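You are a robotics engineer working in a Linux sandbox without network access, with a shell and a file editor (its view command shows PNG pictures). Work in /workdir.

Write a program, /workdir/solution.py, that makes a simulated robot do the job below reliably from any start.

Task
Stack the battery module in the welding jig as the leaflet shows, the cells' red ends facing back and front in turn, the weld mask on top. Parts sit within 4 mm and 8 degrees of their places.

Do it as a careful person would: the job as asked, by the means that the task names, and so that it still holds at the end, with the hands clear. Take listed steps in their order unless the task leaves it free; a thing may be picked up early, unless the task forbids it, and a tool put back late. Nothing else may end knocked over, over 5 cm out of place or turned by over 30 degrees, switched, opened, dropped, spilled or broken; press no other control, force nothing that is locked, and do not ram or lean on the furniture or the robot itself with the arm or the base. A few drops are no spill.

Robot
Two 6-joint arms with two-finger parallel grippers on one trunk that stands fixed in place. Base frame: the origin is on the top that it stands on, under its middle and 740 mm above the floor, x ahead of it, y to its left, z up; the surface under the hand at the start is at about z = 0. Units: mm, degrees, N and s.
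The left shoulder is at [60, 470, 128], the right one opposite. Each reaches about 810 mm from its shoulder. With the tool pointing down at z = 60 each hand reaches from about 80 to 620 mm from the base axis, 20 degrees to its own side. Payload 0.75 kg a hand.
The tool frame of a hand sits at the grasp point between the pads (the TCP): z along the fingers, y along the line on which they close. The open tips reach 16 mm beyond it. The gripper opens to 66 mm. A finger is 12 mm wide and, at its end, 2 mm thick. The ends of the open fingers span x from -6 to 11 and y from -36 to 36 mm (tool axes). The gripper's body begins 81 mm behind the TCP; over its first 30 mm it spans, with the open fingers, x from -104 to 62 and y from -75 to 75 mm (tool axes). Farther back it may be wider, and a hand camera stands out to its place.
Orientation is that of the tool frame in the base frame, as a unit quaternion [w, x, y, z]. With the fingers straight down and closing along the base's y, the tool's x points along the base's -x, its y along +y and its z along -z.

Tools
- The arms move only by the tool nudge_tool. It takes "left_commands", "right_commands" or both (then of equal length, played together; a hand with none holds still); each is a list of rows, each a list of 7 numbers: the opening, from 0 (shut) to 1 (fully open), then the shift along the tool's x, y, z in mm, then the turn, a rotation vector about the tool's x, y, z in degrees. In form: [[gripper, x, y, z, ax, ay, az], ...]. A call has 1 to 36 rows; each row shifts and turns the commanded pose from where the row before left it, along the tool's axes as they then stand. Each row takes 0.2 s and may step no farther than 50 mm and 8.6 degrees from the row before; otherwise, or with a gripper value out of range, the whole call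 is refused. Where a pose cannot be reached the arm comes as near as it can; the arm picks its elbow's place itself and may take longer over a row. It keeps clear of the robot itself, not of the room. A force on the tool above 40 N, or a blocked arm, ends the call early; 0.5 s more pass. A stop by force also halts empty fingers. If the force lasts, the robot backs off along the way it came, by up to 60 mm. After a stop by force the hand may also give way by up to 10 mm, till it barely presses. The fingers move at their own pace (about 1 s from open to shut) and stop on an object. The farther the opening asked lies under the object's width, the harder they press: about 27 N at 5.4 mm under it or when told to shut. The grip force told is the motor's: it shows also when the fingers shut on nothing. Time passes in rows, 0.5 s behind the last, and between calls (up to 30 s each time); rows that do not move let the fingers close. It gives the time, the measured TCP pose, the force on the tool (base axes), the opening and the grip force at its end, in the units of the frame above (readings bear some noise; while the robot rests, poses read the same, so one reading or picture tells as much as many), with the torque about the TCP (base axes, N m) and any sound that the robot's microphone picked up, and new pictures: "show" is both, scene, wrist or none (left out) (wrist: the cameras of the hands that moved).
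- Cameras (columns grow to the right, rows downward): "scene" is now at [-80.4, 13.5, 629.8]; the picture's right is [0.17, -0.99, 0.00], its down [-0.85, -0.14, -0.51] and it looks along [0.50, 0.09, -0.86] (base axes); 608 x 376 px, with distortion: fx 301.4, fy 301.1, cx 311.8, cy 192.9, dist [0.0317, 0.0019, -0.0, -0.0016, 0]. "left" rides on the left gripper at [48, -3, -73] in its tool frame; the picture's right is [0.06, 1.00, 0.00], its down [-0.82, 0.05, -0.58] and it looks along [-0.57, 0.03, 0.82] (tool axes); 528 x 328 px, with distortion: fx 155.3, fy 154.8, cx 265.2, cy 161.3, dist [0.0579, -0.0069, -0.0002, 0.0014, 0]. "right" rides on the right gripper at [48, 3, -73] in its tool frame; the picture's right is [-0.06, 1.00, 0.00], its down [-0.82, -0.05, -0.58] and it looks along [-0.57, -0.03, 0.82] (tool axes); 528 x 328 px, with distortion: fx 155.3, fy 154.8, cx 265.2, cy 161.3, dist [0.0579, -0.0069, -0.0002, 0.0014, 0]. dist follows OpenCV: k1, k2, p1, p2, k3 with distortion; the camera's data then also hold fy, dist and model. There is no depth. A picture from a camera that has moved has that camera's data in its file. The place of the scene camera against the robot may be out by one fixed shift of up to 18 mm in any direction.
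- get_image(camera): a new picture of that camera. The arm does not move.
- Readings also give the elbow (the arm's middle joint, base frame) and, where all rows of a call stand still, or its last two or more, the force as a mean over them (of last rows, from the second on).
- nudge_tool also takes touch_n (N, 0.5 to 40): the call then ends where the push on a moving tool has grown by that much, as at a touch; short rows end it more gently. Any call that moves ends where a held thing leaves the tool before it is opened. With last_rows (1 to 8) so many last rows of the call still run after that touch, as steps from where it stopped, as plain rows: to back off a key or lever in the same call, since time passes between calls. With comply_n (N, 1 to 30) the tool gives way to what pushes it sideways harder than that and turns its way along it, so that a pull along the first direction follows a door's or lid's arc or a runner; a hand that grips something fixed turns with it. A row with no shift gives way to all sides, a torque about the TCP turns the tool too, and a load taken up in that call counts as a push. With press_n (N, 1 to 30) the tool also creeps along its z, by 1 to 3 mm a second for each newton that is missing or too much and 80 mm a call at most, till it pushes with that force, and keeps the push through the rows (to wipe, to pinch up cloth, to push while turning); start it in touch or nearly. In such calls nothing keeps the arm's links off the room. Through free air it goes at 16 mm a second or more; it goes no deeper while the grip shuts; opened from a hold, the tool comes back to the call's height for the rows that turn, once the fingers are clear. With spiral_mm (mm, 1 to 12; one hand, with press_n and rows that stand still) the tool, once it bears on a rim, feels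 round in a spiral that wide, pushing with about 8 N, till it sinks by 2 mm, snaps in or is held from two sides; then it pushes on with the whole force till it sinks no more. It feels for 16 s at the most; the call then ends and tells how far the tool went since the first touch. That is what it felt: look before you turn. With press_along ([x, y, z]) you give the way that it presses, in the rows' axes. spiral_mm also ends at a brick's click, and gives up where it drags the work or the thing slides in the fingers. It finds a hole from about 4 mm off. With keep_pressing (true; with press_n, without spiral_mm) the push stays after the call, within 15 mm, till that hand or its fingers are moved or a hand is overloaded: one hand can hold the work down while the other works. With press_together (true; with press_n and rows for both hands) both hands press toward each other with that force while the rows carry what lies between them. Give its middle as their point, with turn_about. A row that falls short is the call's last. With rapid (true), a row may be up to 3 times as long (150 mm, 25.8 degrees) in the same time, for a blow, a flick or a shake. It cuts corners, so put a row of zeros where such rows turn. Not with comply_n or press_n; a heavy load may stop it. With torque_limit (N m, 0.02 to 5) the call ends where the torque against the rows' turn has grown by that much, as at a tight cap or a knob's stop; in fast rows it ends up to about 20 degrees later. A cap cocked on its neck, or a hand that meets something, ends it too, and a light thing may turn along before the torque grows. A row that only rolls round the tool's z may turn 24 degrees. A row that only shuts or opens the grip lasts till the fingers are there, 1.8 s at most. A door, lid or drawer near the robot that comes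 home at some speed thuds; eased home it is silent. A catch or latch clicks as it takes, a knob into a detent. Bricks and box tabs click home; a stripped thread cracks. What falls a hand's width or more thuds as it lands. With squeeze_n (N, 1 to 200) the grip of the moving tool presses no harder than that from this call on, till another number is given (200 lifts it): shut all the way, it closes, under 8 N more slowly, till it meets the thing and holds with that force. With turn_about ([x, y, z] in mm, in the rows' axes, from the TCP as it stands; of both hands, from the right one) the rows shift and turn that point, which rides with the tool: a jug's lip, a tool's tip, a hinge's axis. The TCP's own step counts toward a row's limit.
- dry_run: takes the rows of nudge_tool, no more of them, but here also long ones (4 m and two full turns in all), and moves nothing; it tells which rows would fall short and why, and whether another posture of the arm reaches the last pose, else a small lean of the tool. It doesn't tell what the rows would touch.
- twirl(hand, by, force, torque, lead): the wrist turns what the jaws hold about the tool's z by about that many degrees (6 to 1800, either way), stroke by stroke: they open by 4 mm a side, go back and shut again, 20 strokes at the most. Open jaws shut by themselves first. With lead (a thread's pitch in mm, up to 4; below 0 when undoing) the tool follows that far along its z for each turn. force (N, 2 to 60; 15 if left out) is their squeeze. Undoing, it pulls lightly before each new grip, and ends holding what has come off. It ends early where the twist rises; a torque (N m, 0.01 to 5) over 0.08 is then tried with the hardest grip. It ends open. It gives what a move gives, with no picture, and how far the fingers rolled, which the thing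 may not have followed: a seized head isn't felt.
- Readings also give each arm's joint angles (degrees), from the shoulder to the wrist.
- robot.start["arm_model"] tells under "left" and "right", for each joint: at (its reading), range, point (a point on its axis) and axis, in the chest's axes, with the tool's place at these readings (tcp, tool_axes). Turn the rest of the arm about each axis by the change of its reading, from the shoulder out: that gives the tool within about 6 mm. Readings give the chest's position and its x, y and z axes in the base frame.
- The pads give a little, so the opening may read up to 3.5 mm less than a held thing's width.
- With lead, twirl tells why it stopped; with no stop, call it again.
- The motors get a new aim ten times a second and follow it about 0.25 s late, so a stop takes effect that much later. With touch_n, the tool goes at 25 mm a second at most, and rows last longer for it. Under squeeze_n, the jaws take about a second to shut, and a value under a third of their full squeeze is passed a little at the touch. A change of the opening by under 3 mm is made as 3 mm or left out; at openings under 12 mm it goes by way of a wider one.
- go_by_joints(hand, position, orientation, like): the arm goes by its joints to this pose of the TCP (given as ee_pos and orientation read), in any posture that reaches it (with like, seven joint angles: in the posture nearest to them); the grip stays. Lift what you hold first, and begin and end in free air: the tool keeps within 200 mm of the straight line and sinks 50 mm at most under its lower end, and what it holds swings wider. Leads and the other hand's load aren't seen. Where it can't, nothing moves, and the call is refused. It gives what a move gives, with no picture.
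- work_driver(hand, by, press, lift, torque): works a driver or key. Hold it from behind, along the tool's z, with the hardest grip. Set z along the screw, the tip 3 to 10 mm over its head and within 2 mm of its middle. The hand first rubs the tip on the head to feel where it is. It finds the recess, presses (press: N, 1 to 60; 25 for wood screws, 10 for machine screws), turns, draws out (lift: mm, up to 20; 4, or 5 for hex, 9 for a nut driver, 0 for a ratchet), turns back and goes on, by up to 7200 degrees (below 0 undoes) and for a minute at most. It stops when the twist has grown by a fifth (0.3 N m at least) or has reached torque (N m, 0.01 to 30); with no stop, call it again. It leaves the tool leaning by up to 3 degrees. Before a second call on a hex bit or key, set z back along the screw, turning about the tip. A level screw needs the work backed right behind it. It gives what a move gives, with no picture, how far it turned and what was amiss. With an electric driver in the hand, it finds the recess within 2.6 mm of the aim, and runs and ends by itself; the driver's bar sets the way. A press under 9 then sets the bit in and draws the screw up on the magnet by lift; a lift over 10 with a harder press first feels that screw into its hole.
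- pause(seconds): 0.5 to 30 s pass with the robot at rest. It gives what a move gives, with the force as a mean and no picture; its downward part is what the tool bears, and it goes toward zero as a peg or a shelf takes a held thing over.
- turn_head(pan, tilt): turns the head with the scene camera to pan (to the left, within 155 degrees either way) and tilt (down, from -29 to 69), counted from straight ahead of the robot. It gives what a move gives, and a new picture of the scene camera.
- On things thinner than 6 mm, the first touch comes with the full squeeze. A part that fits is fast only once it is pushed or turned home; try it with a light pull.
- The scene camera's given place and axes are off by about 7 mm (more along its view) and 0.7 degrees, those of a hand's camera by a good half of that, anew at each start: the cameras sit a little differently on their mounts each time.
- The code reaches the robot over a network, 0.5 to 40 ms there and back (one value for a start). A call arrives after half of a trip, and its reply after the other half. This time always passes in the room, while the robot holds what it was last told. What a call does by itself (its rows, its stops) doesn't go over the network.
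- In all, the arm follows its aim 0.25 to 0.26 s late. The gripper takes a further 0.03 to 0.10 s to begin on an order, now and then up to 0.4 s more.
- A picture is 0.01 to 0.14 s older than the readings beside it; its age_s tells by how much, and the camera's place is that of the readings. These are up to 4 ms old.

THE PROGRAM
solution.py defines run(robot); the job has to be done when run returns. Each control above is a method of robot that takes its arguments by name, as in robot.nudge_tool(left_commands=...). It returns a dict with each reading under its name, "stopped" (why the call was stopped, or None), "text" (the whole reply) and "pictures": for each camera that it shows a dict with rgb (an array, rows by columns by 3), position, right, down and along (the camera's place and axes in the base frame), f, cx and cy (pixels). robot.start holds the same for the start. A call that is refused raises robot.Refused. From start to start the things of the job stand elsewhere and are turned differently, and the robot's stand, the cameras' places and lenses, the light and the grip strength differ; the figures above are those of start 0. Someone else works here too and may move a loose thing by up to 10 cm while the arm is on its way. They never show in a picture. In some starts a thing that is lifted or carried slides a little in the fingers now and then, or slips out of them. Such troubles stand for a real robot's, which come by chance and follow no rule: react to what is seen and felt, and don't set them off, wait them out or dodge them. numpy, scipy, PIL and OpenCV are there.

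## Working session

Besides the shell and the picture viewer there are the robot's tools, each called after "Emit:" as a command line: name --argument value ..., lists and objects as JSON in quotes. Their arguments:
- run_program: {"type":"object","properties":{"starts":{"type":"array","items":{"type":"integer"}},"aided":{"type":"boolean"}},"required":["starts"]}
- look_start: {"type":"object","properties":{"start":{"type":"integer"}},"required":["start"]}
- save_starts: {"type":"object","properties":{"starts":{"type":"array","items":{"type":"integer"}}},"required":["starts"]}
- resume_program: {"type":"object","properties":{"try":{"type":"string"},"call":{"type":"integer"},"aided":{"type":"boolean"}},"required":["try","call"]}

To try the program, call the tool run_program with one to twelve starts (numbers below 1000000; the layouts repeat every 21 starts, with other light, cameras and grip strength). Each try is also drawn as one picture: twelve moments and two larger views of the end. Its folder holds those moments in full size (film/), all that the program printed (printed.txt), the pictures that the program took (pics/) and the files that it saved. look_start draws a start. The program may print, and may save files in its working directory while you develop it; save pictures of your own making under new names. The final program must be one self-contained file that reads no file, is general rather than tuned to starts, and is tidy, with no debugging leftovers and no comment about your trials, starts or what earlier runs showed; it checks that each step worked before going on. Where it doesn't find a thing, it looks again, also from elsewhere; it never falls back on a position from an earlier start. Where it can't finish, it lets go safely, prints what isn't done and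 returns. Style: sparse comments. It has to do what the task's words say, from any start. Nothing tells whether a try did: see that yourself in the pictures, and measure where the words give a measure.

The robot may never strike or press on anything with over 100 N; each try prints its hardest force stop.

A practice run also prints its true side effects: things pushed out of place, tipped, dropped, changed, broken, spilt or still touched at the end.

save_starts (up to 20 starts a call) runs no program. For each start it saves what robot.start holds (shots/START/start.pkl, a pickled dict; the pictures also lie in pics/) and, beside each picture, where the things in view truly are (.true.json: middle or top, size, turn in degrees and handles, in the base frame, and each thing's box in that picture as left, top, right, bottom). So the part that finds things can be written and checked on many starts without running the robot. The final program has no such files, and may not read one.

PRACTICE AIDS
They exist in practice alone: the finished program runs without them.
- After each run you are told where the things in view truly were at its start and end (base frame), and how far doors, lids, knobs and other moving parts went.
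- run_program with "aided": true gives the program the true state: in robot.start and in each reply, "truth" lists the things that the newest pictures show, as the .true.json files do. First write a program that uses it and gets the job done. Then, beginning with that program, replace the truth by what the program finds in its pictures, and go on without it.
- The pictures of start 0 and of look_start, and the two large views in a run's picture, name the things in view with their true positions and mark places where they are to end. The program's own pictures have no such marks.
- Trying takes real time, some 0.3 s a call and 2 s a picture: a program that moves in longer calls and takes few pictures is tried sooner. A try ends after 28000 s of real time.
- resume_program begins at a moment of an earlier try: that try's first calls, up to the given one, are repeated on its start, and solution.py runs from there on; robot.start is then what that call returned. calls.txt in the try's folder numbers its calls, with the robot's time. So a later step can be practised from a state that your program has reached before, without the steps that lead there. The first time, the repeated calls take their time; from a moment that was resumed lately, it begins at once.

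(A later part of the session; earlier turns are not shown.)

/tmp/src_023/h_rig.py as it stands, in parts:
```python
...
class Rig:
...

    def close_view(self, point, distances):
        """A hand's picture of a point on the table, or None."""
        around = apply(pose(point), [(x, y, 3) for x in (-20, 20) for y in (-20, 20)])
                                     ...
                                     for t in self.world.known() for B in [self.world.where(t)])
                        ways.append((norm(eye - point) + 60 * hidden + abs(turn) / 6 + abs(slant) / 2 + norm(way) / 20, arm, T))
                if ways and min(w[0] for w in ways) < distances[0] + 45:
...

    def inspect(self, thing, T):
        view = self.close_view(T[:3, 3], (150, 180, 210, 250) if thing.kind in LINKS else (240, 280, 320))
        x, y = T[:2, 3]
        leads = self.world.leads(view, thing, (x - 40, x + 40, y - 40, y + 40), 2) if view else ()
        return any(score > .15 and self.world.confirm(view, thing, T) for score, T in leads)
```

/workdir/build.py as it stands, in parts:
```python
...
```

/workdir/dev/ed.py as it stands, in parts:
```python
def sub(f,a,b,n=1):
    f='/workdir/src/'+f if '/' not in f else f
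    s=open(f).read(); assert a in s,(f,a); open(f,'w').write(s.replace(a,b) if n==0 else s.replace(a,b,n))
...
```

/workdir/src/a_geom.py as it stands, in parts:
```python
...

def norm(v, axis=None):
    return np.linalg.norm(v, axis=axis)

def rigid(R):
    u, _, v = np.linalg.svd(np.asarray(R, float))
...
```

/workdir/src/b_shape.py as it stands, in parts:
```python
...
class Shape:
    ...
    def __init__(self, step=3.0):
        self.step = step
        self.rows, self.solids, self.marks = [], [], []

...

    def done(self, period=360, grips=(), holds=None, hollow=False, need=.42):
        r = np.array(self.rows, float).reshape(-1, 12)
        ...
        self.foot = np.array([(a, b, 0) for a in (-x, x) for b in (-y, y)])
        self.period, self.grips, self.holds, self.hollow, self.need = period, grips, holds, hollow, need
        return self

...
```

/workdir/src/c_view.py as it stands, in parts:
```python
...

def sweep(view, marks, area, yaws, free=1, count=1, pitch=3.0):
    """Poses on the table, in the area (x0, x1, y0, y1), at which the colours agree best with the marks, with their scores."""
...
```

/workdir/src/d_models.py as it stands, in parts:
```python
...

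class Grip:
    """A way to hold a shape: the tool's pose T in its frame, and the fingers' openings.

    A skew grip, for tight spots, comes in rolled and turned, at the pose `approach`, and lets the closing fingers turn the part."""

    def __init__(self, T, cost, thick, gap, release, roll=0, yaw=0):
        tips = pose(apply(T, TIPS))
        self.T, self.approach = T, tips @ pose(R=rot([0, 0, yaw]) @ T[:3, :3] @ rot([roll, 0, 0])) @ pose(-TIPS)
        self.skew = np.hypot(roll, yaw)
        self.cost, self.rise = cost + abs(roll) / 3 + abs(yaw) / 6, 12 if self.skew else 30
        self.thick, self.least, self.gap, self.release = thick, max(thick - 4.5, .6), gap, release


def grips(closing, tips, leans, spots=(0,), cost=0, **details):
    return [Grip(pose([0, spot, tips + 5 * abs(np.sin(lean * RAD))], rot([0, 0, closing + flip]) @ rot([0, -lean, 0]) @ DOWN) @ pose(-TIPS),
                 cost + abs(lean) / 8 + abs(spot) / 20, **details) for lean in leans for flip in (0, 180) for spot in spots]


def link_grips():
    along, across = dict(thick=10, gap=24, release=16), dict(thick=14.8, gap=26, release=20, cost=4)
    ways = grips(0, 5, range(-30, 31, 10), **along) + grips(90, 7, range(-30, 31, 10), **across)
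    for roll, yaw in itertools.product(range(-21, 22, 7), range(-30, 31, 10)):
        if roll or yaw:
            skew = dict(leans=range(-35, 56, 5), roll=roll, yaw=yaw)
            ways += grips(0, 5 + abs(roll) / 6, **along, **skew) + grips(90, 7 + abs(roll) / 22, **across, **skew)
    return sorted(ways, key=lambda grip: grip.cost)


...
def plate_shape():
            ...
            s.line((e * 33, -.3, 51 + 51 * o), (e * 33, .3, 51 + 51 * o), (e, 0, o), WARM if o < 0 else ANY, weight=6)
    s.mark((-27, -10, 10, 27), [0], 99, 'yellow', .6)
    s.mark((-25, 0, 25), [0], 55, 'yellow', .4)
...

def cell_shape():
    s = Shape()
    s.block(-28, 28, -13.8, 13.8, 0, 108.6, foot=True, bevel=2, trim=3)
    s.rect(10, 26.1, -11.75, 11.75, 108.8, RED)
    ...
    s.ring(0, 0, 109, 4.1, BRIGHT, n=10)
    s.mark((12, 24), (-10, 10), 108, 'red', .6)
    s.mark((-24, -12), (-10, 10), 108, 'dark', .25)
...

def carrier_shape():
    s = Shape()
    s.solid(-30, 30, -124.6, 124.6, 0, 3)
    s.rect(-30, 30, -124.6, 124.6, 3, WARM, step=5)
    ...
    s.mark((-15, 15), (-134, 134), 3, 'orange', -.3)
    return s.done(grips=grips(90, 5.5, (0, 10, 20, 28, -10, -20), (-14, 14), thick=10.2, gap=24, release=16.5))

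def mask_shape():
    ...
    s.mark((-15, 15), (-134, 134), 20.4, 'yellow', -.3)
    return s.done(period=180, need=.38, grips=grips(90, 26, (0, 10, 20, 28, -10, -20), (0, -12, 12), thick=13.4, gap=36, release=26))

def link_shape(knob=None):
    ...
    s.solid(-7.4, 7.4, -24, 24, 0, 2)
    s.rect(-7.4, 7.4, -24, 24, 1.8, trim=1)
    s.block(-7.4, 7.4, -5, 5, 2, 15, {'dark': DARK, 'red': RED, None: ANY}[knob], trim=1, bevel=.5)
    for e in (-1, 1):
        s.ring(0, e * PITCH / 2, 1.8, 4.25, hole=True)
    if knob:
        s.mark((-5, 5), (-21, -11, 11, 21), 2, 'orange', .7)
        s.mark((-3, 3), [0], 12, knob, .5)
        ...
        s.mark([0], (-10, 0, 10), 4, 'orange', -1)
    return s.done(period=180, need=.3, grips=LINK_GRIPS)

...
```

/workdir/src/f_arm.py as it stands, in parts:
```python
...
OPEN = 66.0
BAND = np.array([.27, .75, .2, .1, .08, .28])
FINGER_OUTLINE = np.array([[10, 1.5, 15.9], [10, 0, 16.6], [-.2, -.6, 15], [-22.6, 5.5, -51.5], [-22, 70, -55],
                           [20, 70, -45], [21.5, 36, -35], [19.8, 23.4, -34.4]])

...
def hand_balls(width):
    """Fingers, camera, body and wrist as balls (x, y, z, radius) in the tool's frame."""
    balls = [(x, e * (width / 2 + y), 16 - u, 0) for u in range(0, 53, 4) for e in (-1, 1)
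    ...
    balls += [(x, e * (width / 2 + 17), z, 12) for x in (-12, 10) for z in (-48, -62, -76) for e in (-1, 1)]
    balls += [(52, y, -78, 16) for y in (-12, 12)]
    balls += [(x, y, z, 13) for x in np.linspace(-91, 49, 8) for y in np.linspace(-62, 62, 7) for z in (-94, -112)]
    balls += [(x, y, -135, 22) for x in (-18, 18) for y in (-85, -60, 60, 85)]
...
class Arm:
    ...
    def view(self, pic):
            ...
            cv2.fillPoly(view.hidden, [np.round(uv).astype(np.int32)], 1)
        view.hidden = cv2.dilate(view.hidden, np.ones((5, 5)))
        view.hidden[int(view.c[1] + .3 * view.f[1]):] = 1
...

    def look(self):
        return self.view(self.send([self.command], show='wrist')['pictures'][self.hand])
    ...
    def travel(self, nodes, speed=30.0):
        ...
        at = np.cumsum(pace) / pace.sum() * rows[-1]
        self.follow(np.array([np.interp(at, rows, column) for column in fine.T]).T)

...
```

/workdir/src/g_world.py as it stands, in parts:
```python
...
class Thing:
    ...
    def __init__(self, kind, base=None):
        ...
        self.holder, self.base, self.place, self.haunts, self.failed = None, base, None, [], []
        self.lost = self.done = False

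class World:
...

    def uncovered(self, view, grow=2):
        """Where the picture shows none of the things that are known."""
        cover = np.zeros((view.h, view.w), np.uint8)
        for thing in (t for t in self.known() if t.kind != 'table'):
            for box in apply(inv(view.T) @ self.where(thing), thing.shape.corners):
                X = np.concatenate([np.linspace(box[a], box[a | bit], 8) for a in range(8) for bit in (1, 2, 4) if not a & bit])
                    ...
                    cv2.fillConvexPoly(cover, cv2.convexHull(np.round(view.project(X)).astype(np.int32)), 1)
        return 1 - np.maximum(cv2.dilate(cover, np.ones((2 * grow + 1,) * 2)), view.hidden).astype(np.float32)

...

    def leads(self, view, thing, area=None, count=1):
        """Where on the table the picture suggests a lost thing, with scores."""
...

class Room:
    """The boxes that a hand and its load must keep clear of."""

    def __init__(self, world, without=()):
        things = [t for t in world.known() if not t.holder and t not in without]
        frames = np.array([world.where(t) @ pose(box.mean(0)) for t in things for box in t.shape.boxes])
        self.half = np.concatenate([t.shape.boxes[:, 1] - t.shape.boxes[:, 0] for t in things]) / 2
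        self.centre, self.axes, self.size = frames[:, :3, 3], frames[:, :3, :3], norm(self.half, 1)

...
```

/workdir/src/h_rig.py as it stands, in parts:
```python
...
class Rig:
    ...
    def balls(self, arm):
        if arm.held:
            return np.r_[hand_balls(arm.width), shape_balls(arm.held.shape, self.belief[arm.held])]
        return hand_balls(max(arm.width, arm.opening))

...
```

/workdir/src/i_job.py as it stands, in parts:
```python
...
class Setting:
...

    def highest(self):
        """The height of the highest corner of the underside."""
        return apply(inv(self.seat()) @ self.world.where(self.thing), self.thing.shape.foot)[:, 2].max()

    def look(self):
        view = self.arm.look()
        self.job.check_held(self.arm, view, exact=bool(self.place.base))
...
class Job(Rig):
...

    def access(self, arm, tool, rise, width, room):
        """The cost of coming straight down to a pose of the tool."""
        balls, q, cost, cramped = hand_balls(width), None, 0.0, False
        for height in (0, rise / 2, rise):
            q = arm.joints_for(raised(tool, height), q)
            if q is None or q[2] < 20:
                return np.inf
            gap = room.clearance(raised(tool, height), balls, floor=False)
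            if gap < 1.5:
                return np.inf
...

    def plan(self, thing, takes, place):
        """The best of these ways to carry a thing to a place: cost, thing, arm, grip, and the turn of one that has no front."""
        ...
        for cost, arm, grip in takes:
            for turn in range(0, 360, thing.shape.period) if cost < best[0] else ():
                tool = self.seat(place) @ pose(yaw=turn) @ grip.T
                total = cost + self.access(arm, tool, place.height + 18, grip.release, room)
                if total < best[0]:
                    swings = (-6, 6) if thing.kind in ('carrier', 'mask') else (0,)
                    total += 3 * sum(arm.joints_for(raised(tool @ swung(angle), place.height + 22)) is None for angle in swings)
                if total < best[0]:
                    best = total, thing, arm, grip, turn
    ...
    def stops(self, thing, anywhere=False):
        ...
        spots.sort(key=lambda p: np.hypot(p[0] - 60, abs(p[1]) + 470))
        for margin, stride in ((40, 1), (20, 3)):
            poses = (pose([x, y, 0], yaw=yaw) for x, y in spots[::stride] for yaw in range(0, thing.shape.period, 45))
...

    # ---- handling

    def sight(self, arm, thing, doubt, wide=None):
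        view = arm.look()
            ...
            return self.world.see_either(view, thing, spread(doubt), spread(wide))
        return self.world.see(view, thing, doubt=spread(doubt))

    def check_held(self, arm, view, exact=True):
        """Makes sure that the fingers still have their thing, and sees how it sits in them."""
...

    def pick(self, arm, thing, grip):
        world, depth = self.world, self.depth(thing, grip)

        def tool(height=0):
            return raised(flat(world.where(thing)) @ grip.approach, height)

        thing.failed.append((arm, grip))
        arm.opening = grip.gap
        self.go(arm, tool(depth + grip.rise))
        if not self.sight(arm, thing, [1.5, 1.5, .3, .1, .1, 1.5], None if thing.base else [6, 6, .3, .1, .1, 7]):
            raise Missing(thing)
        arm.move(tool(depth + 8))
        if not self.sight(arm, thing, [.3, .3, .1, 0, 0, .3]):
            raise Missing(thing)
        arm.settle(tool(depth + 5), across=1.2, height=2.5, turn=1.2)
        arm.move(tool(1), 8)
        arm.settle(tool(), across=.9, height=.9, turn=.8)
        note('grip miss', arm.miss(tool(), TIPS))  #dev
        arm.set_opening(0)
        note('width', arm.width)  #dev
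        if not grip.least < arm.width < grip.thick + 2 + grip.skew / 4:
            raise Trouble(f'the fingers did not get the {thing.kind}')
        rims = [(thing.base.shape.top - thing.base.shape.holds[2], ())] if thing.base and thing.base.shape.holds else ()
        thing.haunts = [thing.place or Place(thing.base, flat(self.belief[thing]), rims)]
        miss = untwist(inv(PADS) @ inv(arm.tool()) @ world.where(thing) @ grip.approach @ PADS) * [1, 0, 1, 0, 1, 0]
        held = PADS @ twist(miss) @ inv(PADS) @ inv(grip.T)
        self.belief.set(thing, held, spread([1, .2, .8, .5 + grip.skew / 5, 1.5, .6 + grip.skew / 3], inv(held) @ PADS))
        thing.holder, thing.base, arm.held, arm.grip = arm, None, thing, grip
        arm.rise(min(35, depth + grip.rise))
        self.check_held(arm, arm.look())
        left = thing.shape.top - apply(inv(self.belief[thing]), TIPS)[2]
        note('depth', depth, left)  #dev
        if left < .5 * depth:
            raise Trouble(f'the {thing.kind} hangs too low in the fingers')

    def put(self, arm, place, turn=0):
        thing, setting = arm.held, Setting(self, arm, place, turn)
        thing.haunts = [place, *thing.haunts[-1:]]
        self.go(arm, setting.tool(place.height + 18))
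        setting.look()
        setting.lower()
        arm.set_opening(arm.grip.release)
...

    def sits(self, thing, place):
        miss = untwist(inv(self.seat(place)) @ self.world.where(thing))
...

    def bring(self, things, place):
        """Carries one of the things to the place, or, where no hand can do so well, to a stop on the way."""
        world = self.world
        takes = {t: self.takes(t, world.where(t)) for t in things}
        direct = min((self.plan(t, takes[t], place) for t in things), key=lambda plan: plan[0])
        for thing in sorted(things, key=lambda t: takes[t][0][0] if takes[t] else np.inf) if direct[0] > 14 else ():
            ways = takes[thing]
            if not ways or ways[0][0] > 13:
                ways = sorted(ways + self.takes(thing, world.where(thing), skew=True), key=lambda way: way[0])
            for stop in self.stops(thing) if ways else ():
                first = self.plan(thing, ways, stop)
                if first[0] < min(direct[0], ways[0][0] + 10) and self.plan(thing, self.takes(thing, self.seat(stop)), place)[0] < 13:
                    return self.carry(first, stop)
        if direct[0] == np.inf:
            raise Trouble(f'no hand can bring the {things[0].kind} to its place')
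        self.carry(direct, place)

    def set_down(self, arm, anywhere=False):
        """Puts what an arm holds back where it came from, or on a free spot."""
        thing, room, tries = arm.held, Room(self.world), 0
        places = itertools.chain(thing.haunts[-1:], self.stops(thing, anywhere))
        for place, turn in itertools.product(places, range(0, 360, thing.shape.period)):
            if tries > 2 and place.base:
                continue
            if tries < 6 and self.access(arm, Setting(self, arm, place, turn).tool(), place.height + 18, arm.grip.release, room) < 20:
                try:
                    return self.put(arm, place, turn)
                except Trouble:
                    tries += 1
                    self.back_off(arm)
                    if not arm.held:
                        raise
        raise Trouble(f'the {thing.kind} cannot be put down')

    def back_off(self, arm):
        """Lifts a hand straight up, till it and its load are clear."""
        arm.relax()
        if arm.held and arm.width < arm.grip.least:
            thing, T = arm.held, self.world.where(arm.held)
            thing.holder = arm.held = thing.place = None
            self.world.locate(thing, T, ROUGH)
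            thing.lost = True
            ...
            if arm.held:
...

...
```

```bash
cd /workdir; python - <<'E'
import re
s=open('dev/ed.py').read().replace("'/workdir/src/'+f if","'/workdir/src/'+f.removesuffix('.py')+'.py' if");open('dev/ed.py','w').write(s)
import sys; sys.path.insert(0,'dev')
from ed import *
sub('f_arm',"BAND = np.array([.27, .75, .2, .1, .08, .28])\n","BAND = np.array([.27, .75, .2, .1, .08, .28])\nSAG = np.array([0, .18, 0, 0, 0, 0])\n")
sub('f_arm',"        self.follow(np.array([np.interp(at, rows, column) for column in fine.T]).T)",
"        path = np.array([np.interp(at, rows, column) for column in fine.T]).T\n        self.follow([q - SAG * (self.chain.torque(q) - self.chain.torque(fine[0])) for q in path])")
sub('f_arm',"    balls += [(52, y, -78, 16) for y in (-12, 12)]\n","    balls += [(x, y, z, r) for x, z, r in ((52, -78, 16), (-99, -132, 23)) for y in (-12, 12)]\n")
sub('f_arm',"Fingers, camera, body and wrist","Fingers, cameras, body and wrist")
sub('i_job',"            gap = room.clearance(raised(tool, height), balls, floor=False)\n","            gap = min(room.clearance(raised(tool, height), balls[body], floor=True), room.clearance(raised(tool, height), balls[~body], floor=False))\n")
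sub('i_job',"        for height in (0, rise / 2, rise):\n","        body = balls[:, 3] > 0\n        for height in (0, rise / 2, rise):\n")
sub('h_rig',"""            return np.r_[hand_balls(arm.width), shape_balls(arm.held.shape, self.belief[arm.held])]
""","""            shape, T = arm.held.shape, self.belief[arm.held]
            return np.concatenate([hand_balls(arm.width), *(shape_balls(shape, swung(angle) @ T) for angle in shape.swings)])
""")
sub('b_shape',"need=.42):","need=.42, swings=(0,)):")
sub('b_shape',"        self.period, self.grips, self.holds, self.hollow, self.need = period, grips, holds, hollow, need\n","        self.period, self.grips, self.holds, self.hollow, self.need, self.swings = period, grips, holds, hollow, need, swings\n")
sub('d_models',"    return s.done(grips=grips(90, 5.5,","    return s.done(swings=(-8, 8), grips=grips(90, 5.5,")
sub('d_models',"    return s.done(period=180, need=.38, grips=grips(90, 26, (0, 10, 20, 28, -10, -20), (0, -12, 12), thick=13.4, gap=36, release=26))",
"    ways = grips(90, 26, (0, 10, 20, 28, -10, -20), (0, -12, 12), thick=13.4, gap=36, release=26)\n    return s.done(period=180, need=.38, swings=(-8, 8), grips=ways)")
sub('i_job',"""                    swings = (-6, 6) if thing.kind in ('carrier', 'mask') else (0,)
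                    total += 3 * sum(arm.joints_for(raised(tool @ swung(angle), place.height + 22)) is None for angle in swings)
""","""                    total += 3 * sum(arm.joints_for(raised(tool @ swung(angle), place.height + 22)) is None for angle in thing.shape.swings)
""")
sub('i_job',"""        self.go(arm, setting.tool(place.height + 18))
        setting.look()
""","""        hovers = (setting.tool(place.height + h) for h in range(22 + 3 * max(thing.shape.swings), 8, -4))
        self.go(arm, next((T for T in hovers if arm.joints_for(raised(T, 4)) is not None), setting.tool(place.height + 10)))
        setting.look()
""")
sub('i_job',"def sight(self, arm, thing, doubt, wide=None):","def sight(self, arm, thing, doubt, wide=None, need=None):")
sub('i_job',"        return self.world.see(view, thing, doubt=spread(doubt))\n\n    def check_held","        return self.world.see(view, thing, need, spread(doubt))\n\n    def check_held")
sub('i_job',"[.3, .3, .1, 0, 0, .3]):","[.3, .3, .1, 0, 0, .3], need=thing.shape.need - .12):")
E
cat dev/t_plan.py dev/pall.sh dev/fake.py
```

```text
from fake import *
def truth(i):
    out=[]
    for c in('scene','left','right'):
        for t in json.load(open(f'/workdir/shots/{i}/pics/000_{c}.true.json'))['things']:
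            if t['centre'] not in [o['centre'] for o in out]: out.append(t)
    return out
import core
core.checkpoint=lambda job:None
def one(i):
    NOTES.clear();r=Fake(i);job=Job(r);w=job.world;r.body=job.body;r.dry=0
    real=World.see
    World.see=lambda self,view,thing,*a,**k: real(self,view,thing,*a,**k) if isinstance(view.source,Head) else True
    World.see_held=World.see_either=lambda *a:True
    Arm.look=lambda self:type('V',(),dict(source=self))()
    def search(things,near=None,limit=None):
        for t in truth(i):
            k={'cell link':'link','black end lug':'black link','red end lug':'red link'}.get(t['name'])
            th=next((x for x in things if x.lost and x.kind==k),None)
            if th: w.locate(th,pose([*t['centre'][:2],0],yaw=t['yaw']+90),ROUGH)
    job.search=search
    oc=job.carry;out=[]
    def carry(o,p):
        job.cur=p;r.thick=o[3].thick;out.append(f"{o[1].kind[:2]}{o[2].hand[0]}{'' if p is job.todo[0][1] else '*'}{o[0]:.0f}/{tilt_of(o[3].T@pose(R=DOWN)):.0f}{'x' if o[3].thick==14.8 else ''}{'s' if o[3].skew else ''}");oc(o,p)
    job.carry=carry;t=time.time();ob=job.fill
    def recover(tr): raise tr
    job.recover=recover;job.search=lambda things,near=None,limit=None:search(things) if len(things)>1 else None
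    def fill(k,p):
        try: ob(k,p)
        except Trouble as e:
            if 'was found' in str(e): return
            if 'no hand' in str(e): out.append('!!'+k);return
            raise
    job.fill=fill
    try: job.work()
    except Trouble as e: out.append(str(e));traceback.print_exc(limit=-3)
    World.see=real
    print(i,untwist(job.belief[job.jig])[:2].round(),' '.join(o for o in out if not re.match(r'(pl|ce|li|ca|ma)[lr]\d/0',o)),'calls',r.n,'dry',r.dry,int(time.time()-t),'s',flush=True)
    return job
import re
if __name__=='__main__':
    for i in map(int,sys.argv[1:]): one(i)
cd /workdir/dev; export OMP_NUM_THREADS=1 OPENBLAS_NUM_THREADS=1
(timeout 560 python t_plan.py $1 > /tmp/p1.txt 2>&1 & timeout 560 python t_plan.py $2 > /tmp/p2.txt 2>&1; wait; cat /tmp/p1.txt /tmp/p2.txt | grep -v '^ ' | grep -v Trace| cut -c1-260)
from core import *
class Fake:
    """arms with a band of friction, blind: for testing the planning"""
    class Refused(Exception): pass
    def __init__(s,i):
        s.start=start(i);s.d={k:v for k,v in s.start.items()};s.n=0
        s.ch={h:Chain(s.start['arm_model'][h],np.array(s.start['chest position'],float)) for h in('left','right')}
        s.q={h:np.array(s.start[h+'_joint angles'])[JOINTS] for h in s.ch};s.c=dict(s.q);s.rows=0;s.thick=0
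    def nudge_tool(s,show=None,**k):
        for h in s.ch:
            for r in k.get(h+'_commands',[]):
                assert norm(r[1:4])<=50 and norm(r[4:])<=8.6,r
                c=s.ch[h].solve(s.ch[h].fk(s.c[h])@twist(np.array(r[1:])),s.c[h]);assert c is not None
                s.c[h]=c;q=s.q[h]=np.clip(s.q[h],c-BAND,c+BAND)
                T=s.ch[h].fk(q);x,y,z,w=Rotation.from_matrix(T[:3,:3]).as_quat();s.rows+=1
                s.d.update({h+'_ee_pos':T[:3,3],h+'_orientation':[w,x,y,z],h+'_joint angles':np.insert(q,2,0),h+'_gripper_width':max(r[0]*66,s.thick)})
        s.n+=1
        return dict(s.d,stopped=None,pictures={})
    def dry_run(s,**k):
        s.dry=getattr(s,'dry',0)+1;bad=[]
        for h in s.ch:
            c=s.c[h];T=s.ch[h].fk(c)
            for n,r in enumerate(k.get(h+'_commands',[])):
                T=T@twist(np.array(r[1:]));q=s.ch[h].ik(T)
                if q is None or q[2]>151 or s.body.clearance(T,WIDE_HAND,False)<14: bad.append(str(n+1))
        return dict(text='left hand would fall short: row '+', '.join(bad)+' (row 1' if bad else 'fine')
    def turn_head(s,**k): return dict(s.d)
```

```bash
cd /workdir; sed -n 1,14p src/a_geom.py; sed -n 55,62p src/a_geom.py; sed -n 75,78p src/a_geom.py; sed -n 90,94p src/a_geom.py; cd dev; python - <<'E'
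from core import *
ims=[]
run='015_start24';L=pickle.load(open(f'/workdir/runs/{run}/log.pkl','rb'))
print([(i+1,c) for i,x in enumerate(L['calls']) if 441<=i<520 for c in x[2]['pictures']])
for i,c,x,y in((451,'left',230,30),(447,'left',170,0)):
    ims.append(cv2.resize(np.clip(getview(run,L,i,c).rgb,0,255).astype('uint8')[y:y+150,x:x+150],None,fx=4,fy=4,interpolation=cv2.INTER_CUBIC))
run='023_start31';L=pickle.load(open(f'/workdir/runs/{run}/log.pkl','rb'))
cs=[(i+1,c) for i,x in enumerate(L['calls']) if 554<=i<700 for c in x[2]['pictures']];print(cs)
for i,c in cs[:40]:
    v=getview(run,L,i,c);u=v.pixels(np.array([83,-109,14.]));d=norm(v.T[:3,3]-[83,-109,14])
    if c!='scene' and d<330 and v.inside(u[None])[0] and len(ims)<3:
        x,y=np.clip(u.astype(int)-75,0,[378,178]);ims.append(cv2.resize(np.clip(v.rgb,0,255).astype('uint8')[y:y+150,x:x+150],None,fx=4,fy=4,interpolation=cv2.INTER_CUBIC));print(i,c)
cv2.imwrite('/workdir/pics/a.png',np.hstack(ims)[:,:,::-1])
E
```

```text
import contextlib
import heapq
import itertools
import re

import cv2
import numpy as np
from scipy.spatial.transform import Rotation

RAD = np.pi / 180


# ---------------------------------------------------------------- geometry

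def spread(sigmas, frame=None):
    """Covariance of a small motion (mm, degrees) whose sigmas are given in `frame`."""
    A = np.diag(np.asarray(sigmas, float))
    if frame is not None:
        A = adjoint(frame) @ A
    return A @ A.T


def tilt_of(T):
    return np.degrees(np.arccos(np.clip(T[2, 2], -1, 1)))




def raised(T, height):
    return pose([0, 0, height]) @ T
[(445, 'left'), (447, 'left'), (449, 'scene'), (451, 'left'), (453, 'left'), (455, 'left'), (458, 'right'), (461, 'left'), (464, 'right'), (466, 'right'), (468, 'right'), (470, 'right'), (472, 'right'), (474, 'right'), (476, 'right'), (478, 'right'), (480, 'right'), (482, 'right'), (484, 'right'), (486, 'right'), (489, 'left'), (491, 'left'), (493, 'left'), (495, 'left'), (497, 'left'), (499, 'left'), (501, 'left'), (503, 'left'), (505, 'scene'), (506, 'scene'), (508, 'left'), (510, 'left'), (513, 'left'), (515, 'left'), (517, 'left'), (519, 'left')]
[(558, 'right'), (561, 'right'), (564, 'right'), (566, 'scene'), (568, 'right'), (570, 'right'), (573, 'left'), (576, 'right'), (579, 'left'), (582, 'right'), (584, 'right'), (586, 'right'), (588, 'right'), (590, 'right'), (592, 'right'), (594, 'right'), (596, 'right'), (598, 'right'), (600, 'right'), (602, 'right'), (604, 'right'), (607, 'left'), (610, 'left'), (612, 'left'), (614, 'left'), (616, 'left'), (618, 'scene'), (620, 'right'), (622, 'scene'), (624, 'right'), (626, 'right'), (629, 'right'), (635, 'right'), (637, 'scene'), (639, 'right'), (641, 'right'), (644, 'left'), (647, 'right'), (650, 'left'), (653, 'right'), (655, 'right'), (657, 'right'), (659, 'right'), (661, 'right'), (663, 'right'), (665, 'right'), (667, 'right'), (669, 'right'), (671, 'right'), (673, 'right'), (676, 'left'), (679, 'left'), (681, 'left'), (683, 'left'), (685, 'left'),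 (687, 'scene'), (689, 'right'), (691, 'scene'), (693, 'right'), (695, 'right'), (698, 'right')]
561 right
```

View /workdir/pics/a.png

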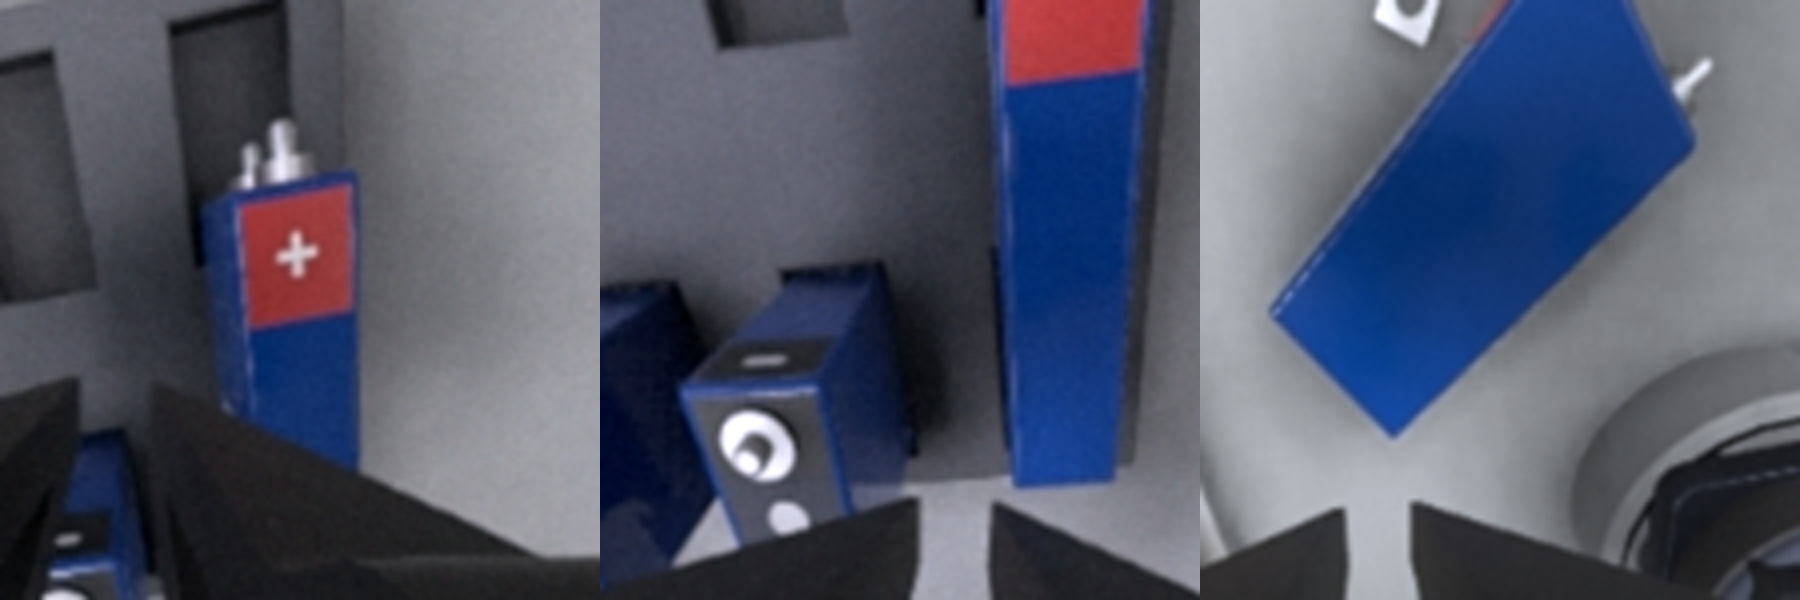

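```bash
cd /workdir; python - <<'E'
import sys; sys.path.insert(0,'dev')
from ed import *
# ---- geometry
sub('a_geom',"RAD = np.pi / 180\n","RAD = np.pi / 180\nUP = np.array([0, 0, 1.0])\n")
sub('a_geom',"def raised(T, height):\n    return pose([0, 0, height]) @ T","def raised(T, height, up=UP):\n    return pose(height * up) @ T")
sub('a_geom',"def norm(v, axis=None):","def upright(T):\n    return tilt_of(T) < 7\n\n\ndef norm(v, axis=None):")
# ---- shapes
sub('b_shape',"        self.rows, self.solids, self.marks = [], [], []","        self.rows, self.solids, self.marks, self.skin = [], [], [], []")
sub('b_shape',"    def done(self, period","""    def paint(self, colour):
        \"\"\"Covers the first box with patches, seen from its middle; `colour` gives the tint of a place and whether it shows.\"\"\"
        low, high = np.array(self.solids[0])
        size, self.middle = high - low, (low + high) / 2
        for axis, side in itertools.product(range(3), (-1, 1)):
            normal, counts = side * np.eye(3)[axis], np.where(np.arange(3) == axis, 1, np.ceil(size / 14)).astype(int)
            for cell in np.ndindex(*counts):
                point = ((np.array(cell) + .5) / counts - .5 + normal / 2) * size
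                self.skin.append((point, normal * np.prod(size / counts) / size[axis], *colour(*point + self.middle)))

    def resting(self, turn):
        \"\"\"The pose in which the shape, turned so, lies on the table with its middle over the origin.\"\"\"
        X = self.corners.reshape(-1, 3) @ rot(turn).T
        return pose(-np.r_[(X.min(0) + X.max(0))[:2] / 2, X[:, 2].min()], rot(turn))

    def done(self, period""")
sub('b_shape',"need=.42, swings=(0,)):","need=.42, swings=(0,), lies=()):")
sub('b_shape',"        self.period, self.grips,","        self.rests = [np.eye(4), *map(self.resting, lies)]\n        self.period, self.grips,")
# ---- models
cut('d_models',"class Grip:","def grips(",'''class Grip:
    """A way to hold a shape: the tool's pose T in its frame, and the fingers' openings.

    A skew grip, for tight spots, comes in rolled and turned, at the pose `approach`, and lets the closing fingers turn the part.
    A rescue grip is for a part that has fallen over."""

    def __init__(self, T, cost, thick, gap, release, roll=0, yaw=0, rescue=False):
        tips = pose(apply(T, TIPS))
        self.T, self.approach = T, tips @ pose(R=rot([0, 0, yaw]) @ T[:3, :3] @ rot([roll, 0, 0])) @ pose(-TIPS)
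        self.skew, self.rescue, self.lean = np.hypot(roll, yaw), rescue, tilt_of(T @ pose(R=DOWN))
        self.cost, self.rise = cost + abs(roll) / 3 + abs(yaw) / 6, 12 if self.skew else 30
        self.thick, self.least, self.gap, self.release = thick, max(thick - 4.5, .6), gap, release

    def way_in(self, T):
        """For a part at pose T: the tool's pose, and the direction it comes from in the base and in the part's frame."""
        if not self.rescue:
            return flat(T) @ self.approach, UP, UP
        tool = T @ self.approach
        up = UP - tool[2, 1] * tool[:3, 1]
        up /= norm(up) + 1e-9
        return tool, up, up @ T[:3, :3]


''')
sub('d_models',"def link_grips():",'''def rescue_grips(closing, spots, beyond, cost=0, **details):
    """Grips from all round a closing axis (0 for x, 1 for y, 2 for z), with the fingertips so far beyond a spot."""
    y = np.eye(3)[closing]
    z = np.roll(y, 1)
    ways = []
    for angle, flip, spot, reach in itertools.product(range(0, 360, 15), (0, 180), spots, beyond):
        T = pose(spot, rot(angle * y) @ np.c_[np.cross(y, z), y, z] @ rot([0, 0, flip])) @ pose(reach * UP - TIPS)
        lean = tilt_of(T @ pose(R=DOWN))
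        ways.append(Grip(T, cost + min(lean / 30, 3) ** 2 - (reach - max(beyond)) / 3, rescue=True, **details))
    return ways


def link_grips():''')
sub('d_models',"    return sorted(ways, key=lambda grip: grip.cost)\n","""    ways += rescue_grips(1, [(0, 0, 9), (0, 0, 11)], (0, 2), **along) + rescue_grips(0, [(0, 0, 7.5)], (0, 2), **across)
    ways += rescue_grips(2, [(0, 0, 7.5)], (0, 2), **across) + rescue_grips(1, [(0, 0, 1)], (4, 7), 2, thick=48, gap=60, release=56)
    return sorted(ways, key=lambda grip: grip.cost)
""")
cut('d_models',"    s.mark((-27, -10, 10, 27), [0], 99,","\n\ndef cell_shape","""    s.paint(lambda x, y, z: ('yellow', True))
    openings = dict(leans=(0, 10, 20, -10), thick=3, gap=20, release=13)
    ways = grips(0, 69, **openings) + grips(0, 80, cost=3, **openings)
    ways += rescue_grips(1, [(0, 0, 96)], (6, 14, 24), thick=3, gap=14, release=13)
    return s.done(period=180, need=.36, grips=ways)
""")
cut('d_models',"    s.mark((12, 24), (-10, 10), 108, 'red', .6)","\n\ndef carrier_shape","""    s.paint(lambda x, y, z: ('blue', True) if z < 80 or abs(y) > 13 else ('red', True) if x > 10 else ('blue', False))
    openings = dict(leans=(0, 10, 18), spots=(-1.5, 1.5), thick=56, gap=66, release=66)
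    ways = [g for tips, cost in ((77, 0), (83, 2), (90, 4)) for g in grips(90, tips, cost=cost, **openings)]
    spots = [(0, 0, 65), (0, 0, 85)]
    ways += rescue_grips(0, spots, (3, 9), thick=56, gap=66, release=66) + rescue_grips(1, spots, (3, 12), thick=27.6, gap=42, release=38)
    return s.done(grips=ways, lies=[(90, 0, 0), (0, 90, 0)])
""")
sub('d_models',"    s.rect(-7.4, 7.4, -24, 24, 1.8, trim=1)\n","    s.rect(-7.4, 7.4, -24, 24, 1.8, trim=1)\n    s.rect(-6.8, 6.8, -23.4, 23.4, 0, trim=1)\n")
sub('d_models',"        s.ring(0, e * PITCH / 2, 1.8, 4.25, hole=True)\n","        s.ring(0, e * PITCH / 2, 1.8, 4.25, hole=True)\n        s.ring(0, e * PITCH / 2, .2, 4.25, hole=True)\n")
sub('d_models',"grips=LINK_GRIPS)","grips=LINK_GRIPS, lies=[(0, 90, 0), (0, 180, 0), (145.6, 0, 0)])")
# ---- pictures
sub('c_view',"def sweep(view,",'''def coverage(view, maps, shape, p, R):
    """For many poses of a shape's middle: the solid angle over which its skin's colours are borne out, and the whole."""
    point, normal, tint, shows = (np.array(column) for column in zip(*shape.skin))
    turns = (view.T[:3, :3].T @ R).transpose(0, 2, 1)
    C = point @ turns + apply(inv(view.T), p)[:, None]
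    area = np.maximum(-(normal @ turns * C).sum(2), 0) / norm(C, 2) ** 3
    uv = view.project(C)
    agree = sum(View.sample(maps[name], uv) * (tint == name) for name in maps) * np.where(shows, 1, -1)
    return (area * agree).sum(1), area.sum(1)


def tumble(views, masks, shape, count=3000):
    """The pose, in any attitude, in which a shape's skin best covers its colours within the masks, and its score."""
    random, main = np.random.default_rng(0), shape.skin[0][2]
    maps = [{name: cv2.GaussianBlur((2 * view.tint(name) - 1) * mask, (0, 0), 1.5) * np.pad(np.ones((view.h - 2, view.w - 2)), 1)
             for name in {patch[2] for patch in shape.skin}} for view, mask in zip(views, masks)]
    flips = np.array([np.diag(d) for d in ((1, 1, 1), (-1, -1, 1), (1, -1, -1), (-1, 1, -1))])

    def scores(p, R):
        return sum(np.array(coverage(view, m, shape, p, R)) for view, m in zip(views, maps))

    spots = np.argwhere(maps[0][main] > .5)[:, ::-1]
    if len(spots) < 40:
        return 0.0, np.eye(4)
    p = views[0].on_level(random.choice(spots, count), random.uniform(0, 80, count))
    R = Rotation.from_quat(random.normal(size=(count, 4))).as_matrix()
    for size in np.geomspace(25, .7, 18):
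        p[:, 2] = np.maximum(p[:, 2], np.abs(R[:, 2]) @ (shape.middle - shape.boxes[0, 0]))
        best = np.argsort(-scores(p, R)[0])[:count // 10].repeat(10)
        step = random.normal(size=(count, 6)) * size * (np.arange(count) % 10 > 0)[:, None]
        flip = flips[random.integers(4, size=count) * (np.arange(count) % 10 > 7)]
        p, R = p[best] + .6 * step[:, :3], R[best] @ flip @ Rotation.from_rotvec(step[:, 3:] * RAD).as_matrix()
    agree, whole = scores(p[:1].repeat(4, 0), R[0] @ flips)
    k = np.argmax(agree / whole + .001 * (R[0] @ flips)[:, 2, 2])
    return agree[k] / whole[k], pose(p[0], R[0] @ flips[k]) @ pose(-shape.middle)


def sweep(view,''')
# ---- world
sub('g_world','''    def uncovered(self, view, grow=2):
        """Where the picture shows none of the things that are known."""''','''    def uncovered(self, view, over=0):
        """Where the picture shows none of the known things that are taller than `over`."""''')
sub('g_world',"for t in self.known() if t.kind != 'table'):\n            for box","for t in self.known() if t.kind != 'table' and t.shape.top > over):\n            for box")
sub('g_world',"np.ones((2 * grow + 1,) * 2)","np.ones((5, 5))")
cut('g_world',"    def leads(self","\n\nclass Room:",'''    def tumble(self, views, thing, area=None):
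        """The likeliest pose of a lost cell or plate, which may lie in any way, and its score."""
        x0, x1, y0, y1 = area or self.area
        masks = []
        for view in views:
            x, y, _ = view.on_level(np.argwhere(np.ones((view.h, view.w)))[:, ::-1], 30).T.reshape(3, view.h, view.w)
            masks.append(self.uncovered(view, 35) * (x > x0 - 20) * (x < x1 + 20) * (y > y0 - 20) * (y < y1 + 20))
        return tumble(views, masks, thing.shape)

    def leads(self, view, thing, area=None, count=1):
        """Where on the table the picture suggests a lost thing, with scores."""
        if thing.shape.skin:
            return [self.tumble([view], thing, area)]
        yaws = range(0, thing.shape.period, 15 if thing.kind in LINKS else 4)
        return sweep(view, self.marks(thing), area or self.area, yaws, self.uncovered(view), count)

    def confirm(self, view, thing, T):
        """Takes a lost thing as found if a hand's picture shows its edges and colours near pose T."""
        turns = (-24, -12, 0, 12, 24) if thing.kind in LINKS else (0,)
        found = []
        for k, rest in enumerate(thing.shape.rests if thing.fell else thing.shape.rests[:1]):
            guesses = [inv(view.T) @ T @ pose(yaw=turn + back) @ rest for turn in turns for back in (0, 180)[:1 + (k > 0)]]
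            doubt = spread([4, 4, 1.5, .5, .5, 4], inv(rest))
            fit = hunt(view, thing.shape, guesses, doubt, self.in_the_way(view, thing, inv(view.T) @ T @ rest))
            if fit and fit.seen > 50:
                note('  confirm', thing.kind, k, fit.score, fit.seen, likeness(view, self.marks(thing), flat(view.T @ fit.T @ inv(rest), 0)), untwist(view.T @ fit.T @ inv(rest)))  #dev
                found.append((fit.score, flat(view.T @ fit.T @ inv(rest), 0), rest))
        score, T, rest = max(found, key=lambda f: f[0], default=(0, T, None))
        if score < .42 or likeness(view, self.marks(thing), T) < (.35 if upright(rest) else .15):
            return False
        self.locate(thing, T @ rest, np.abs(np.reshape([2, 2, .5, .3, .3, 2], (2, 3)) @ rest[:3, :3]).ravel())
        thing.lost = not self.see(view, thing, .36)
        return not thing.lost
''')
sub('g_world',"        self.lost = self.done = False","        self.lost = self.done = self.fell = False")
# ---- rig
sub('h_rig','''    def close_view(self, point, distances):
        """A hand's picture of a point on the table, or None."""''','''    def close_view(self, point, distances, unlike=()):
        """A hand's picture of a point on the table, from another side than the views `unlike`, or None."""''')
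sub('h_rig',"                        ways.append((norm(eye - point) + 60 * hidden +","""                        alike = sum(max(0, .8 - norm(unit(eye - point) - unit(view.T[:3, 3] - point))) for view in unlike)
                        ways.append((norm(eye - point) + 60 * hidden + 500 * alike +""")
sub('a_geom',"def rigid(R):","def unit(v):\n    return v / (norm(v) + 1e-9)\n\n\ndef rigid(R):")
sub('d_models',"        up = UP - tool[2, 1] * tool[:3, 1]\n        up /= norm(up) + 1e-9\n","        up = unit(UP - tool[2, 1] * tool[:3, 1])\n")
cut('h_rig',"    def inspect(self","",'''    def inspect(self, thing, T):
        """Follows up a lead with close views."""
        world, views = self.world, []
        point = apply(T, thing.shape.middle) if thing.shape.skin else T[:3, 3]
        area = np.repeat(point[:2], 2) + np.tile([-1, 1], 2) * (110 if thing.shape.skin else 40)
        for _ in range(3 if thing.shape.skin else 1 + thing.fell):
            view = self.close_view(point, (150, 180, 210, 250) if thing.kind in LINKS else (220, 250, 280, 320), views)
            leads = [T for score, T in world.leads(view, thing, tuple(area), 2) if score > .15] if view else ()
            if not leads and not views or not view:
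                break
            views.append(view)
            if not thing.shape.skin and any(world.confirm(view, thing, T) for T in leads):
                return
        if thing.shape.skin and len(views) > 1:
            score, T = world.tumble(views, thing, tuple(area))
            world.locate(thing, T, np.zeros(6))
            self.belief.loosen(thing, spread([3, 3, 3, 3, 3, 3], pose(thing.shape.middle)))
            views.sort(key=lambda view: -world.match(view, thing)[1].evidence())
            thing.lost = score < .25 or not [view for view in views if world.see(view, thing)]
            note('  tumble', score, thing.lost, apply(self.belief[thing], thing.shape.middle), self.belief[thing][2, :3])  #dev
''')
E
sed -n '/def survey/,/def calibrate/p' src/h_rig.py | head -5 >/dev/null; python build.py
```

```text
2090 lines
```

```bash
cd /workdir; python - <<'E'
import sys; sys.path.insert(0,'dev')
from ed import *
cut('i_job',"    def highest(self):","    def look(self):",'''    def highest(self):
        """How far the highest corner of the underside is over its seat."""
        foot = self.thing.shape.foot
        return (apply(inv(self.seat()) @ self.world.where(self.thing), foot) - apply(self.turn, foot))[:, 2].max()

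''')
cut('i_job',"    def access(self","    def plan(self",'''    def access(self, arm, tool, rise, width, room, up=UP):
        """The cost of coming straight down to a pose of the tool."""
        if abs(tool[:3, 1] @ up) > .4 or tool[2, 2] > .1:
            return np.inf
        balls, q, cost, cramped = hand_balls(width), None, 0.0, False
        for T in (raised(tool, height, up) for height in (0, rise / 2, rise)):
            gap = room.clearance(T, balls)
            q = arm.joints_for(T, q) if gap >= 1.5 else None
            if q is None or q[2] < 20:
                return np.inf
            margin = np.minimum(q - arm.chain.low, arm.chain.high - q).min()
            cost = max(cost, max(0, 42 - q[2]) ** 2 / 60 + max(0, 8 - margin) / 2 + max(0, 5 - gap))
            cramped = cramped or self.cramped(arm, q)
        return cost + (self.squeeze(arm, tool, rise) if cramped else 0)

    @staticmethod
    def depth(thing, hold, up=UP):
        """How far the fingertips reach down a thing, with the tool at the pose `hold` in its frame."""
        return ((thing.shape.corners - apply(hold, TIPS)) @ up).max()

    def takes(self, thing, start, skew=False):
        """Ways to take a thing at the pose `start`: cost, arm and grip."""
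        fallen, ways = not upright(start), []
        room = Room(self.world, [thing], [(thing.shape, start)] if fallen else [])
        for grip, arm in itertools.product((g for g in thing.shape.grips if (bool(g.skew), g.rescue) == (skew, fallen)), self.arms):
            if skew and sum(way[0] < grip.cost + 8 for way in ways) > 4:
                break
            tool, up, own_up = grip.way_in(start)
            if up[2] > .6:
                cost = grip.cost + fallen * (tilt_of(tool @ pose(R=DOWN)) / 30) ** 2 + 4 * thing.failed.count((arm, grip))
                cost += self.access(arm, tool, self.depth(thing, grip.T, own_up) + grip.rise, grip.gap, room, up)
                ways += [(cost + norm(start[:2, 3] - arm.shoulder[:2]) / 100, arm, grip)] * int(cost < np.inf)
        return sorted(ways, key=lambda way: way[0])

''')
sub('i_job',"            for turn in range(0, 360, thing.shape.period) if cost < best[0] else ():\n","""            if cost > best[0] or grip.rescue and place.base and grip.lean > 20:
                continue
            for turn in range(0, 360, thing.shape.period):
""")
cut('i_job',"        for margin, stride in ((40, 1), (20, 3)):","    # ---- handling",'''        rests = thing.shape.rests[:1 if upright(world.where(thing)) and not thing.holder else 3]
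        for rest, (margin, stride) in itertools.product(rests, ((40, 1), (20, 3))):
            poses = (pose([x, y, 0], yaw=yaw) @ rest for x, y in spots[::stride] for yaw in range(0, 360 if len(rests) > 1 else thing.shape.period, 45))
            yield from itertools.islice((Place(None, T) for T in poses if room.clearance(T, balls, floor=False) >= margin), 80)

    def leads_on(self, thing, stop, place):
        """Whether a thing left at a stop can go on well: to its place, or if it lies there, towards standing up."""
        start = self.seat(stop)
        ways = self.takes(thing, start)
        return self.plan(thing, ways, place)[0] < 13 if upright(start) else any(grip.lean < tilt_of(start) - 35 for _, _, grip in ways)

''')
cut('i_job',"    def pick(self","    def sits(self",'''    def pick(self, arm, thing, grip):
        note('carry', thing.kind, arm.hand, untwist(self.world.where(thing)), 'lean', grip.lean, grip.thick, grip.skew, grip.rescue)  #dev
        world = self.world
        _, up, own_up = grip.way_in(world.where(thing))
        depth = self.depth(thing, grip.T, own_up)
        loose = np.array([1, 1, 1, .5, .5, .5] if grip.rescue else [1, 1, .2, .05, .05, 1])

        def tool(height=0):
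            return raised(grip.way_in(world.where(thing))[0], height, up)

        thing.failed.append((arm, grip))
        arm.opening = grip.gap
        self.go(arm, tool(depth + grip.rise))
        if not self.sight(arm, thing, 1.5 * loose, None if thing.base or grip.rescue else [6, 6, .3, .1, .1, 7]):
            raise Missing(thing)
        arm.move(tool(depth + 8))
        if not self.sight(arm, thing, .3 * loose, need=thing.shape.need - .12):
            raise Missing(thing)
        arm.settle(tool(depth + 5), across=1.2, height=2.5, turn=1.2)
        arm.move(tool(1), 8)
        arm.settle(tool(), across=.9, height=.9, turn=.8)
        note('grip miss', arm.miss(tool(), TIPS))  #dev
        arm.set_opening(0)
        note('width', arm.width)  #dev
        if not grip.least < arm.width < grip.thick + 2 + grip.skew / 4:
            raise Trouble(f'the fingers did not get the {thing.kind}')
        rims = [(thing.base.shape.top - thing.base.shape.holds[2], ())] if thing.base and thing.base.shape.holds else ()
        thing.haunts = [] if grip.rescue else [thing.place or Place(thing.base, flat(self.belief[thing]), rims)]
        miss = untwist(inv(PADS) @ inv(arm.tool()) @ world.where(thing) @ grip.approach @ PADS) * [1, 0, 1, 0, 1, 0]
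        held = PADS @ twist(miss) @ inv(PADS) @ inv(grip.T)
        self.belief.set(thing, held, spread([1, .2, .8, .5 + grip.skew / 5, 1.5, .6 + grip.skew / 3], inv(held) @ PADS))
        thing.holder, thing.base, arm.held, arm.grip = arm, None, thing, grip
        arm.rise(min(35, depth + grip.rise))
        self.check_held(arm, arm.look())
        left = self.depth(thing, inv(self.belief[thing]), own_up)
        note('depth', depth, left)  #dev
        if left < .5 * depth:
            raise Trouble(f'the {thing.kind} hangs too low in the fingers')

    def put(self, arm, place, turn=0):
        thing, setting = arm.held, Setting(self, arm, place, turn)
        note('put', thing.kind, bool(place.base), untwist(place.T))  #dev
        thing.haunts = [place, *thing.haunts[-1:]]
        hovers = (setting.tool(place.height + h) for h in range(22 + 3 * max(thing.shape.swings), 8, -4))
        self.go(arm, next((T for T in hovers if arm.joints_for(raised(T, 4)) is not None), setting.tool(place.height + 10)))
        setting.look()
        setting.lower()
        arm.set_opening(arm.grip.release)
        thing.holder, arm.held, thing.place = None, None, place
        sigmas = [.8, .8, 1.2, .7, .7, 1] if place.base else [2, 2, .5, .2, .2, 2 + arm.grip.skew / 3]
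        self.world.locate(thing, place.T @ pose(yaw=turn), sigmas, place.base)
        arm.rise(self.depth(thing, arm.grip.T, self.belief[thing][2, :3]) + 20)
        # What has been righted is looked at afresh, to be sure which way it faces.
        seen = not (arm.grip.rescue and not place.base) and self.sight(arm, thing, [0] * 6, [2, 2, 4, 3, 3, 3])
        note('placed', thing.kind, seen, untwist(inv(place.T @ pose(yaw=turn)) @ self.belief[thing]))  #dev
        if not seen:
            raise Missing(thing)

''')
cut('i_job',"    def bring(self","    def back_off(self",'''    def bring(self, things, place):
        """Carries one of the things to the place, or, where no hand can do so well, to a stop on the way."""
        world = self.world
        takes = {t: self.takes(t, world.where(t)) for t in things}
        direct = min((self.plan(t, takes[t], place) for t in things), key=lambda plan: plan[0])
        for thing in sorted(things, key=lambda t: takes[t][0][0] if takes[t] else np.inf) if direct[0] > 14 else ():
            ways = takes[thing]
            if not ways or ways[0][0] > 13:
                ways = sorted(ways + self.takes(thing, world.where(thing), skew=True), key=lambda way: way[0])
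            ways = [way for way in ways if way[0] < ways[0][0] + 10][:40]
            for stop in self.stops(thing) if ways else ():
                first = self.plan(thing, ways, stop)
                if first[0] < min(direct[0], ways[0][0] + 10) and self.leads_on(thing, stop, place):
                    _, _, arm, grip, _ = first
                    self.pick(arm, thing, grip)
                    return self.set_down(arm, [stop], lambda other: self.leads_on(thing, other, place))
        if direct[0] == np.inf:
            raise Trouble(f'no hand can bring the {things[0].kind} to its place')
        _, thing, arm, grip, turn = direct
        self.pick(arm, thing, grip)
        self.put(arm, place, turn)

    def set_down(self, arm, places, suits=lambda place: True, anywhere=False):
        """Puts what an arm holds in one of these places, or at another stop."""
        thing, room, tries = arm.held, Room(self.world), 0
        for place, turn in itertools.product([*places, *self.stops(thing, anywhere)], range(0, 360, thing.shape.period)):
            if tries > (2 if place.base else 5):
                continue
            if self.access(arm, Setting(self, arm, place, turn).tool(), place.height + 22, arm.grip.release, room) < 14 and suits(place):
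                try:
                    return self.put(arm, place, turn)
                except Trouble:
                    tries += 1
                    self.back_off(arm)
                    if not arm.held:
                        raise
        raise Trouble(f'the {thing.kind} cannot be put down')

''')
sub('i_job',"                self.set_down(arm)\n","                self.set_down(arm, arm.held.haunts[-1:])\n")
sub('i_job',"self.set_down(arm, anywhere=True)","self.set_down(arm, arm.held.haunts[-1:], anywhere=True)")
sub('i_job',"            thing.lost = True\n        if not arm.held and","            thing.lost = thing.fell = True\n        if not arm.held and")
sub('g_world',"""    def __init__(self, world, without=()):
        things = [t for t in world.known() if not t.holder and t not in without]
        frames = np.array([world.where(t) @ pose(box.mean(0)) for t in things for box in t.shape.boxes])
        self.half = np.concatenate([t.shape.boxes[:, 1] - t.shape.boxes[:, 0] for t in things]) / 2
""","""    def __init__(self, world, without=(), extra=()):
        shapes = [*((t.shape, world.where(t)) for t in world.known() if not t.holder and t not in without), *extra]
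        frames = np.array([T @ pose(box.mean(0)) for shape, T in shapes for box in shape.boxes])
        self.half = np.concatenate([shape.boxes[:, 1] - shape.boxes[:, 0] for shape, _ in shapes]) / 2
""")
E
grep -n "failed" src/*.py | cut -c1-150
```

```text
src/g_world.py:34:        self.holder, self.base, self.place, self.haunts, self.failed = None, base, None, [], []
src/i_job.py:161:                cost = grip.cost + fallen * (tilt_of(tool @ pose(R=DOWN)) / 30) ** 2 + 4 * thing.failed.count((arm, grip))
src/i_job.py:231:        thing.failed.append((arm, grip))
```

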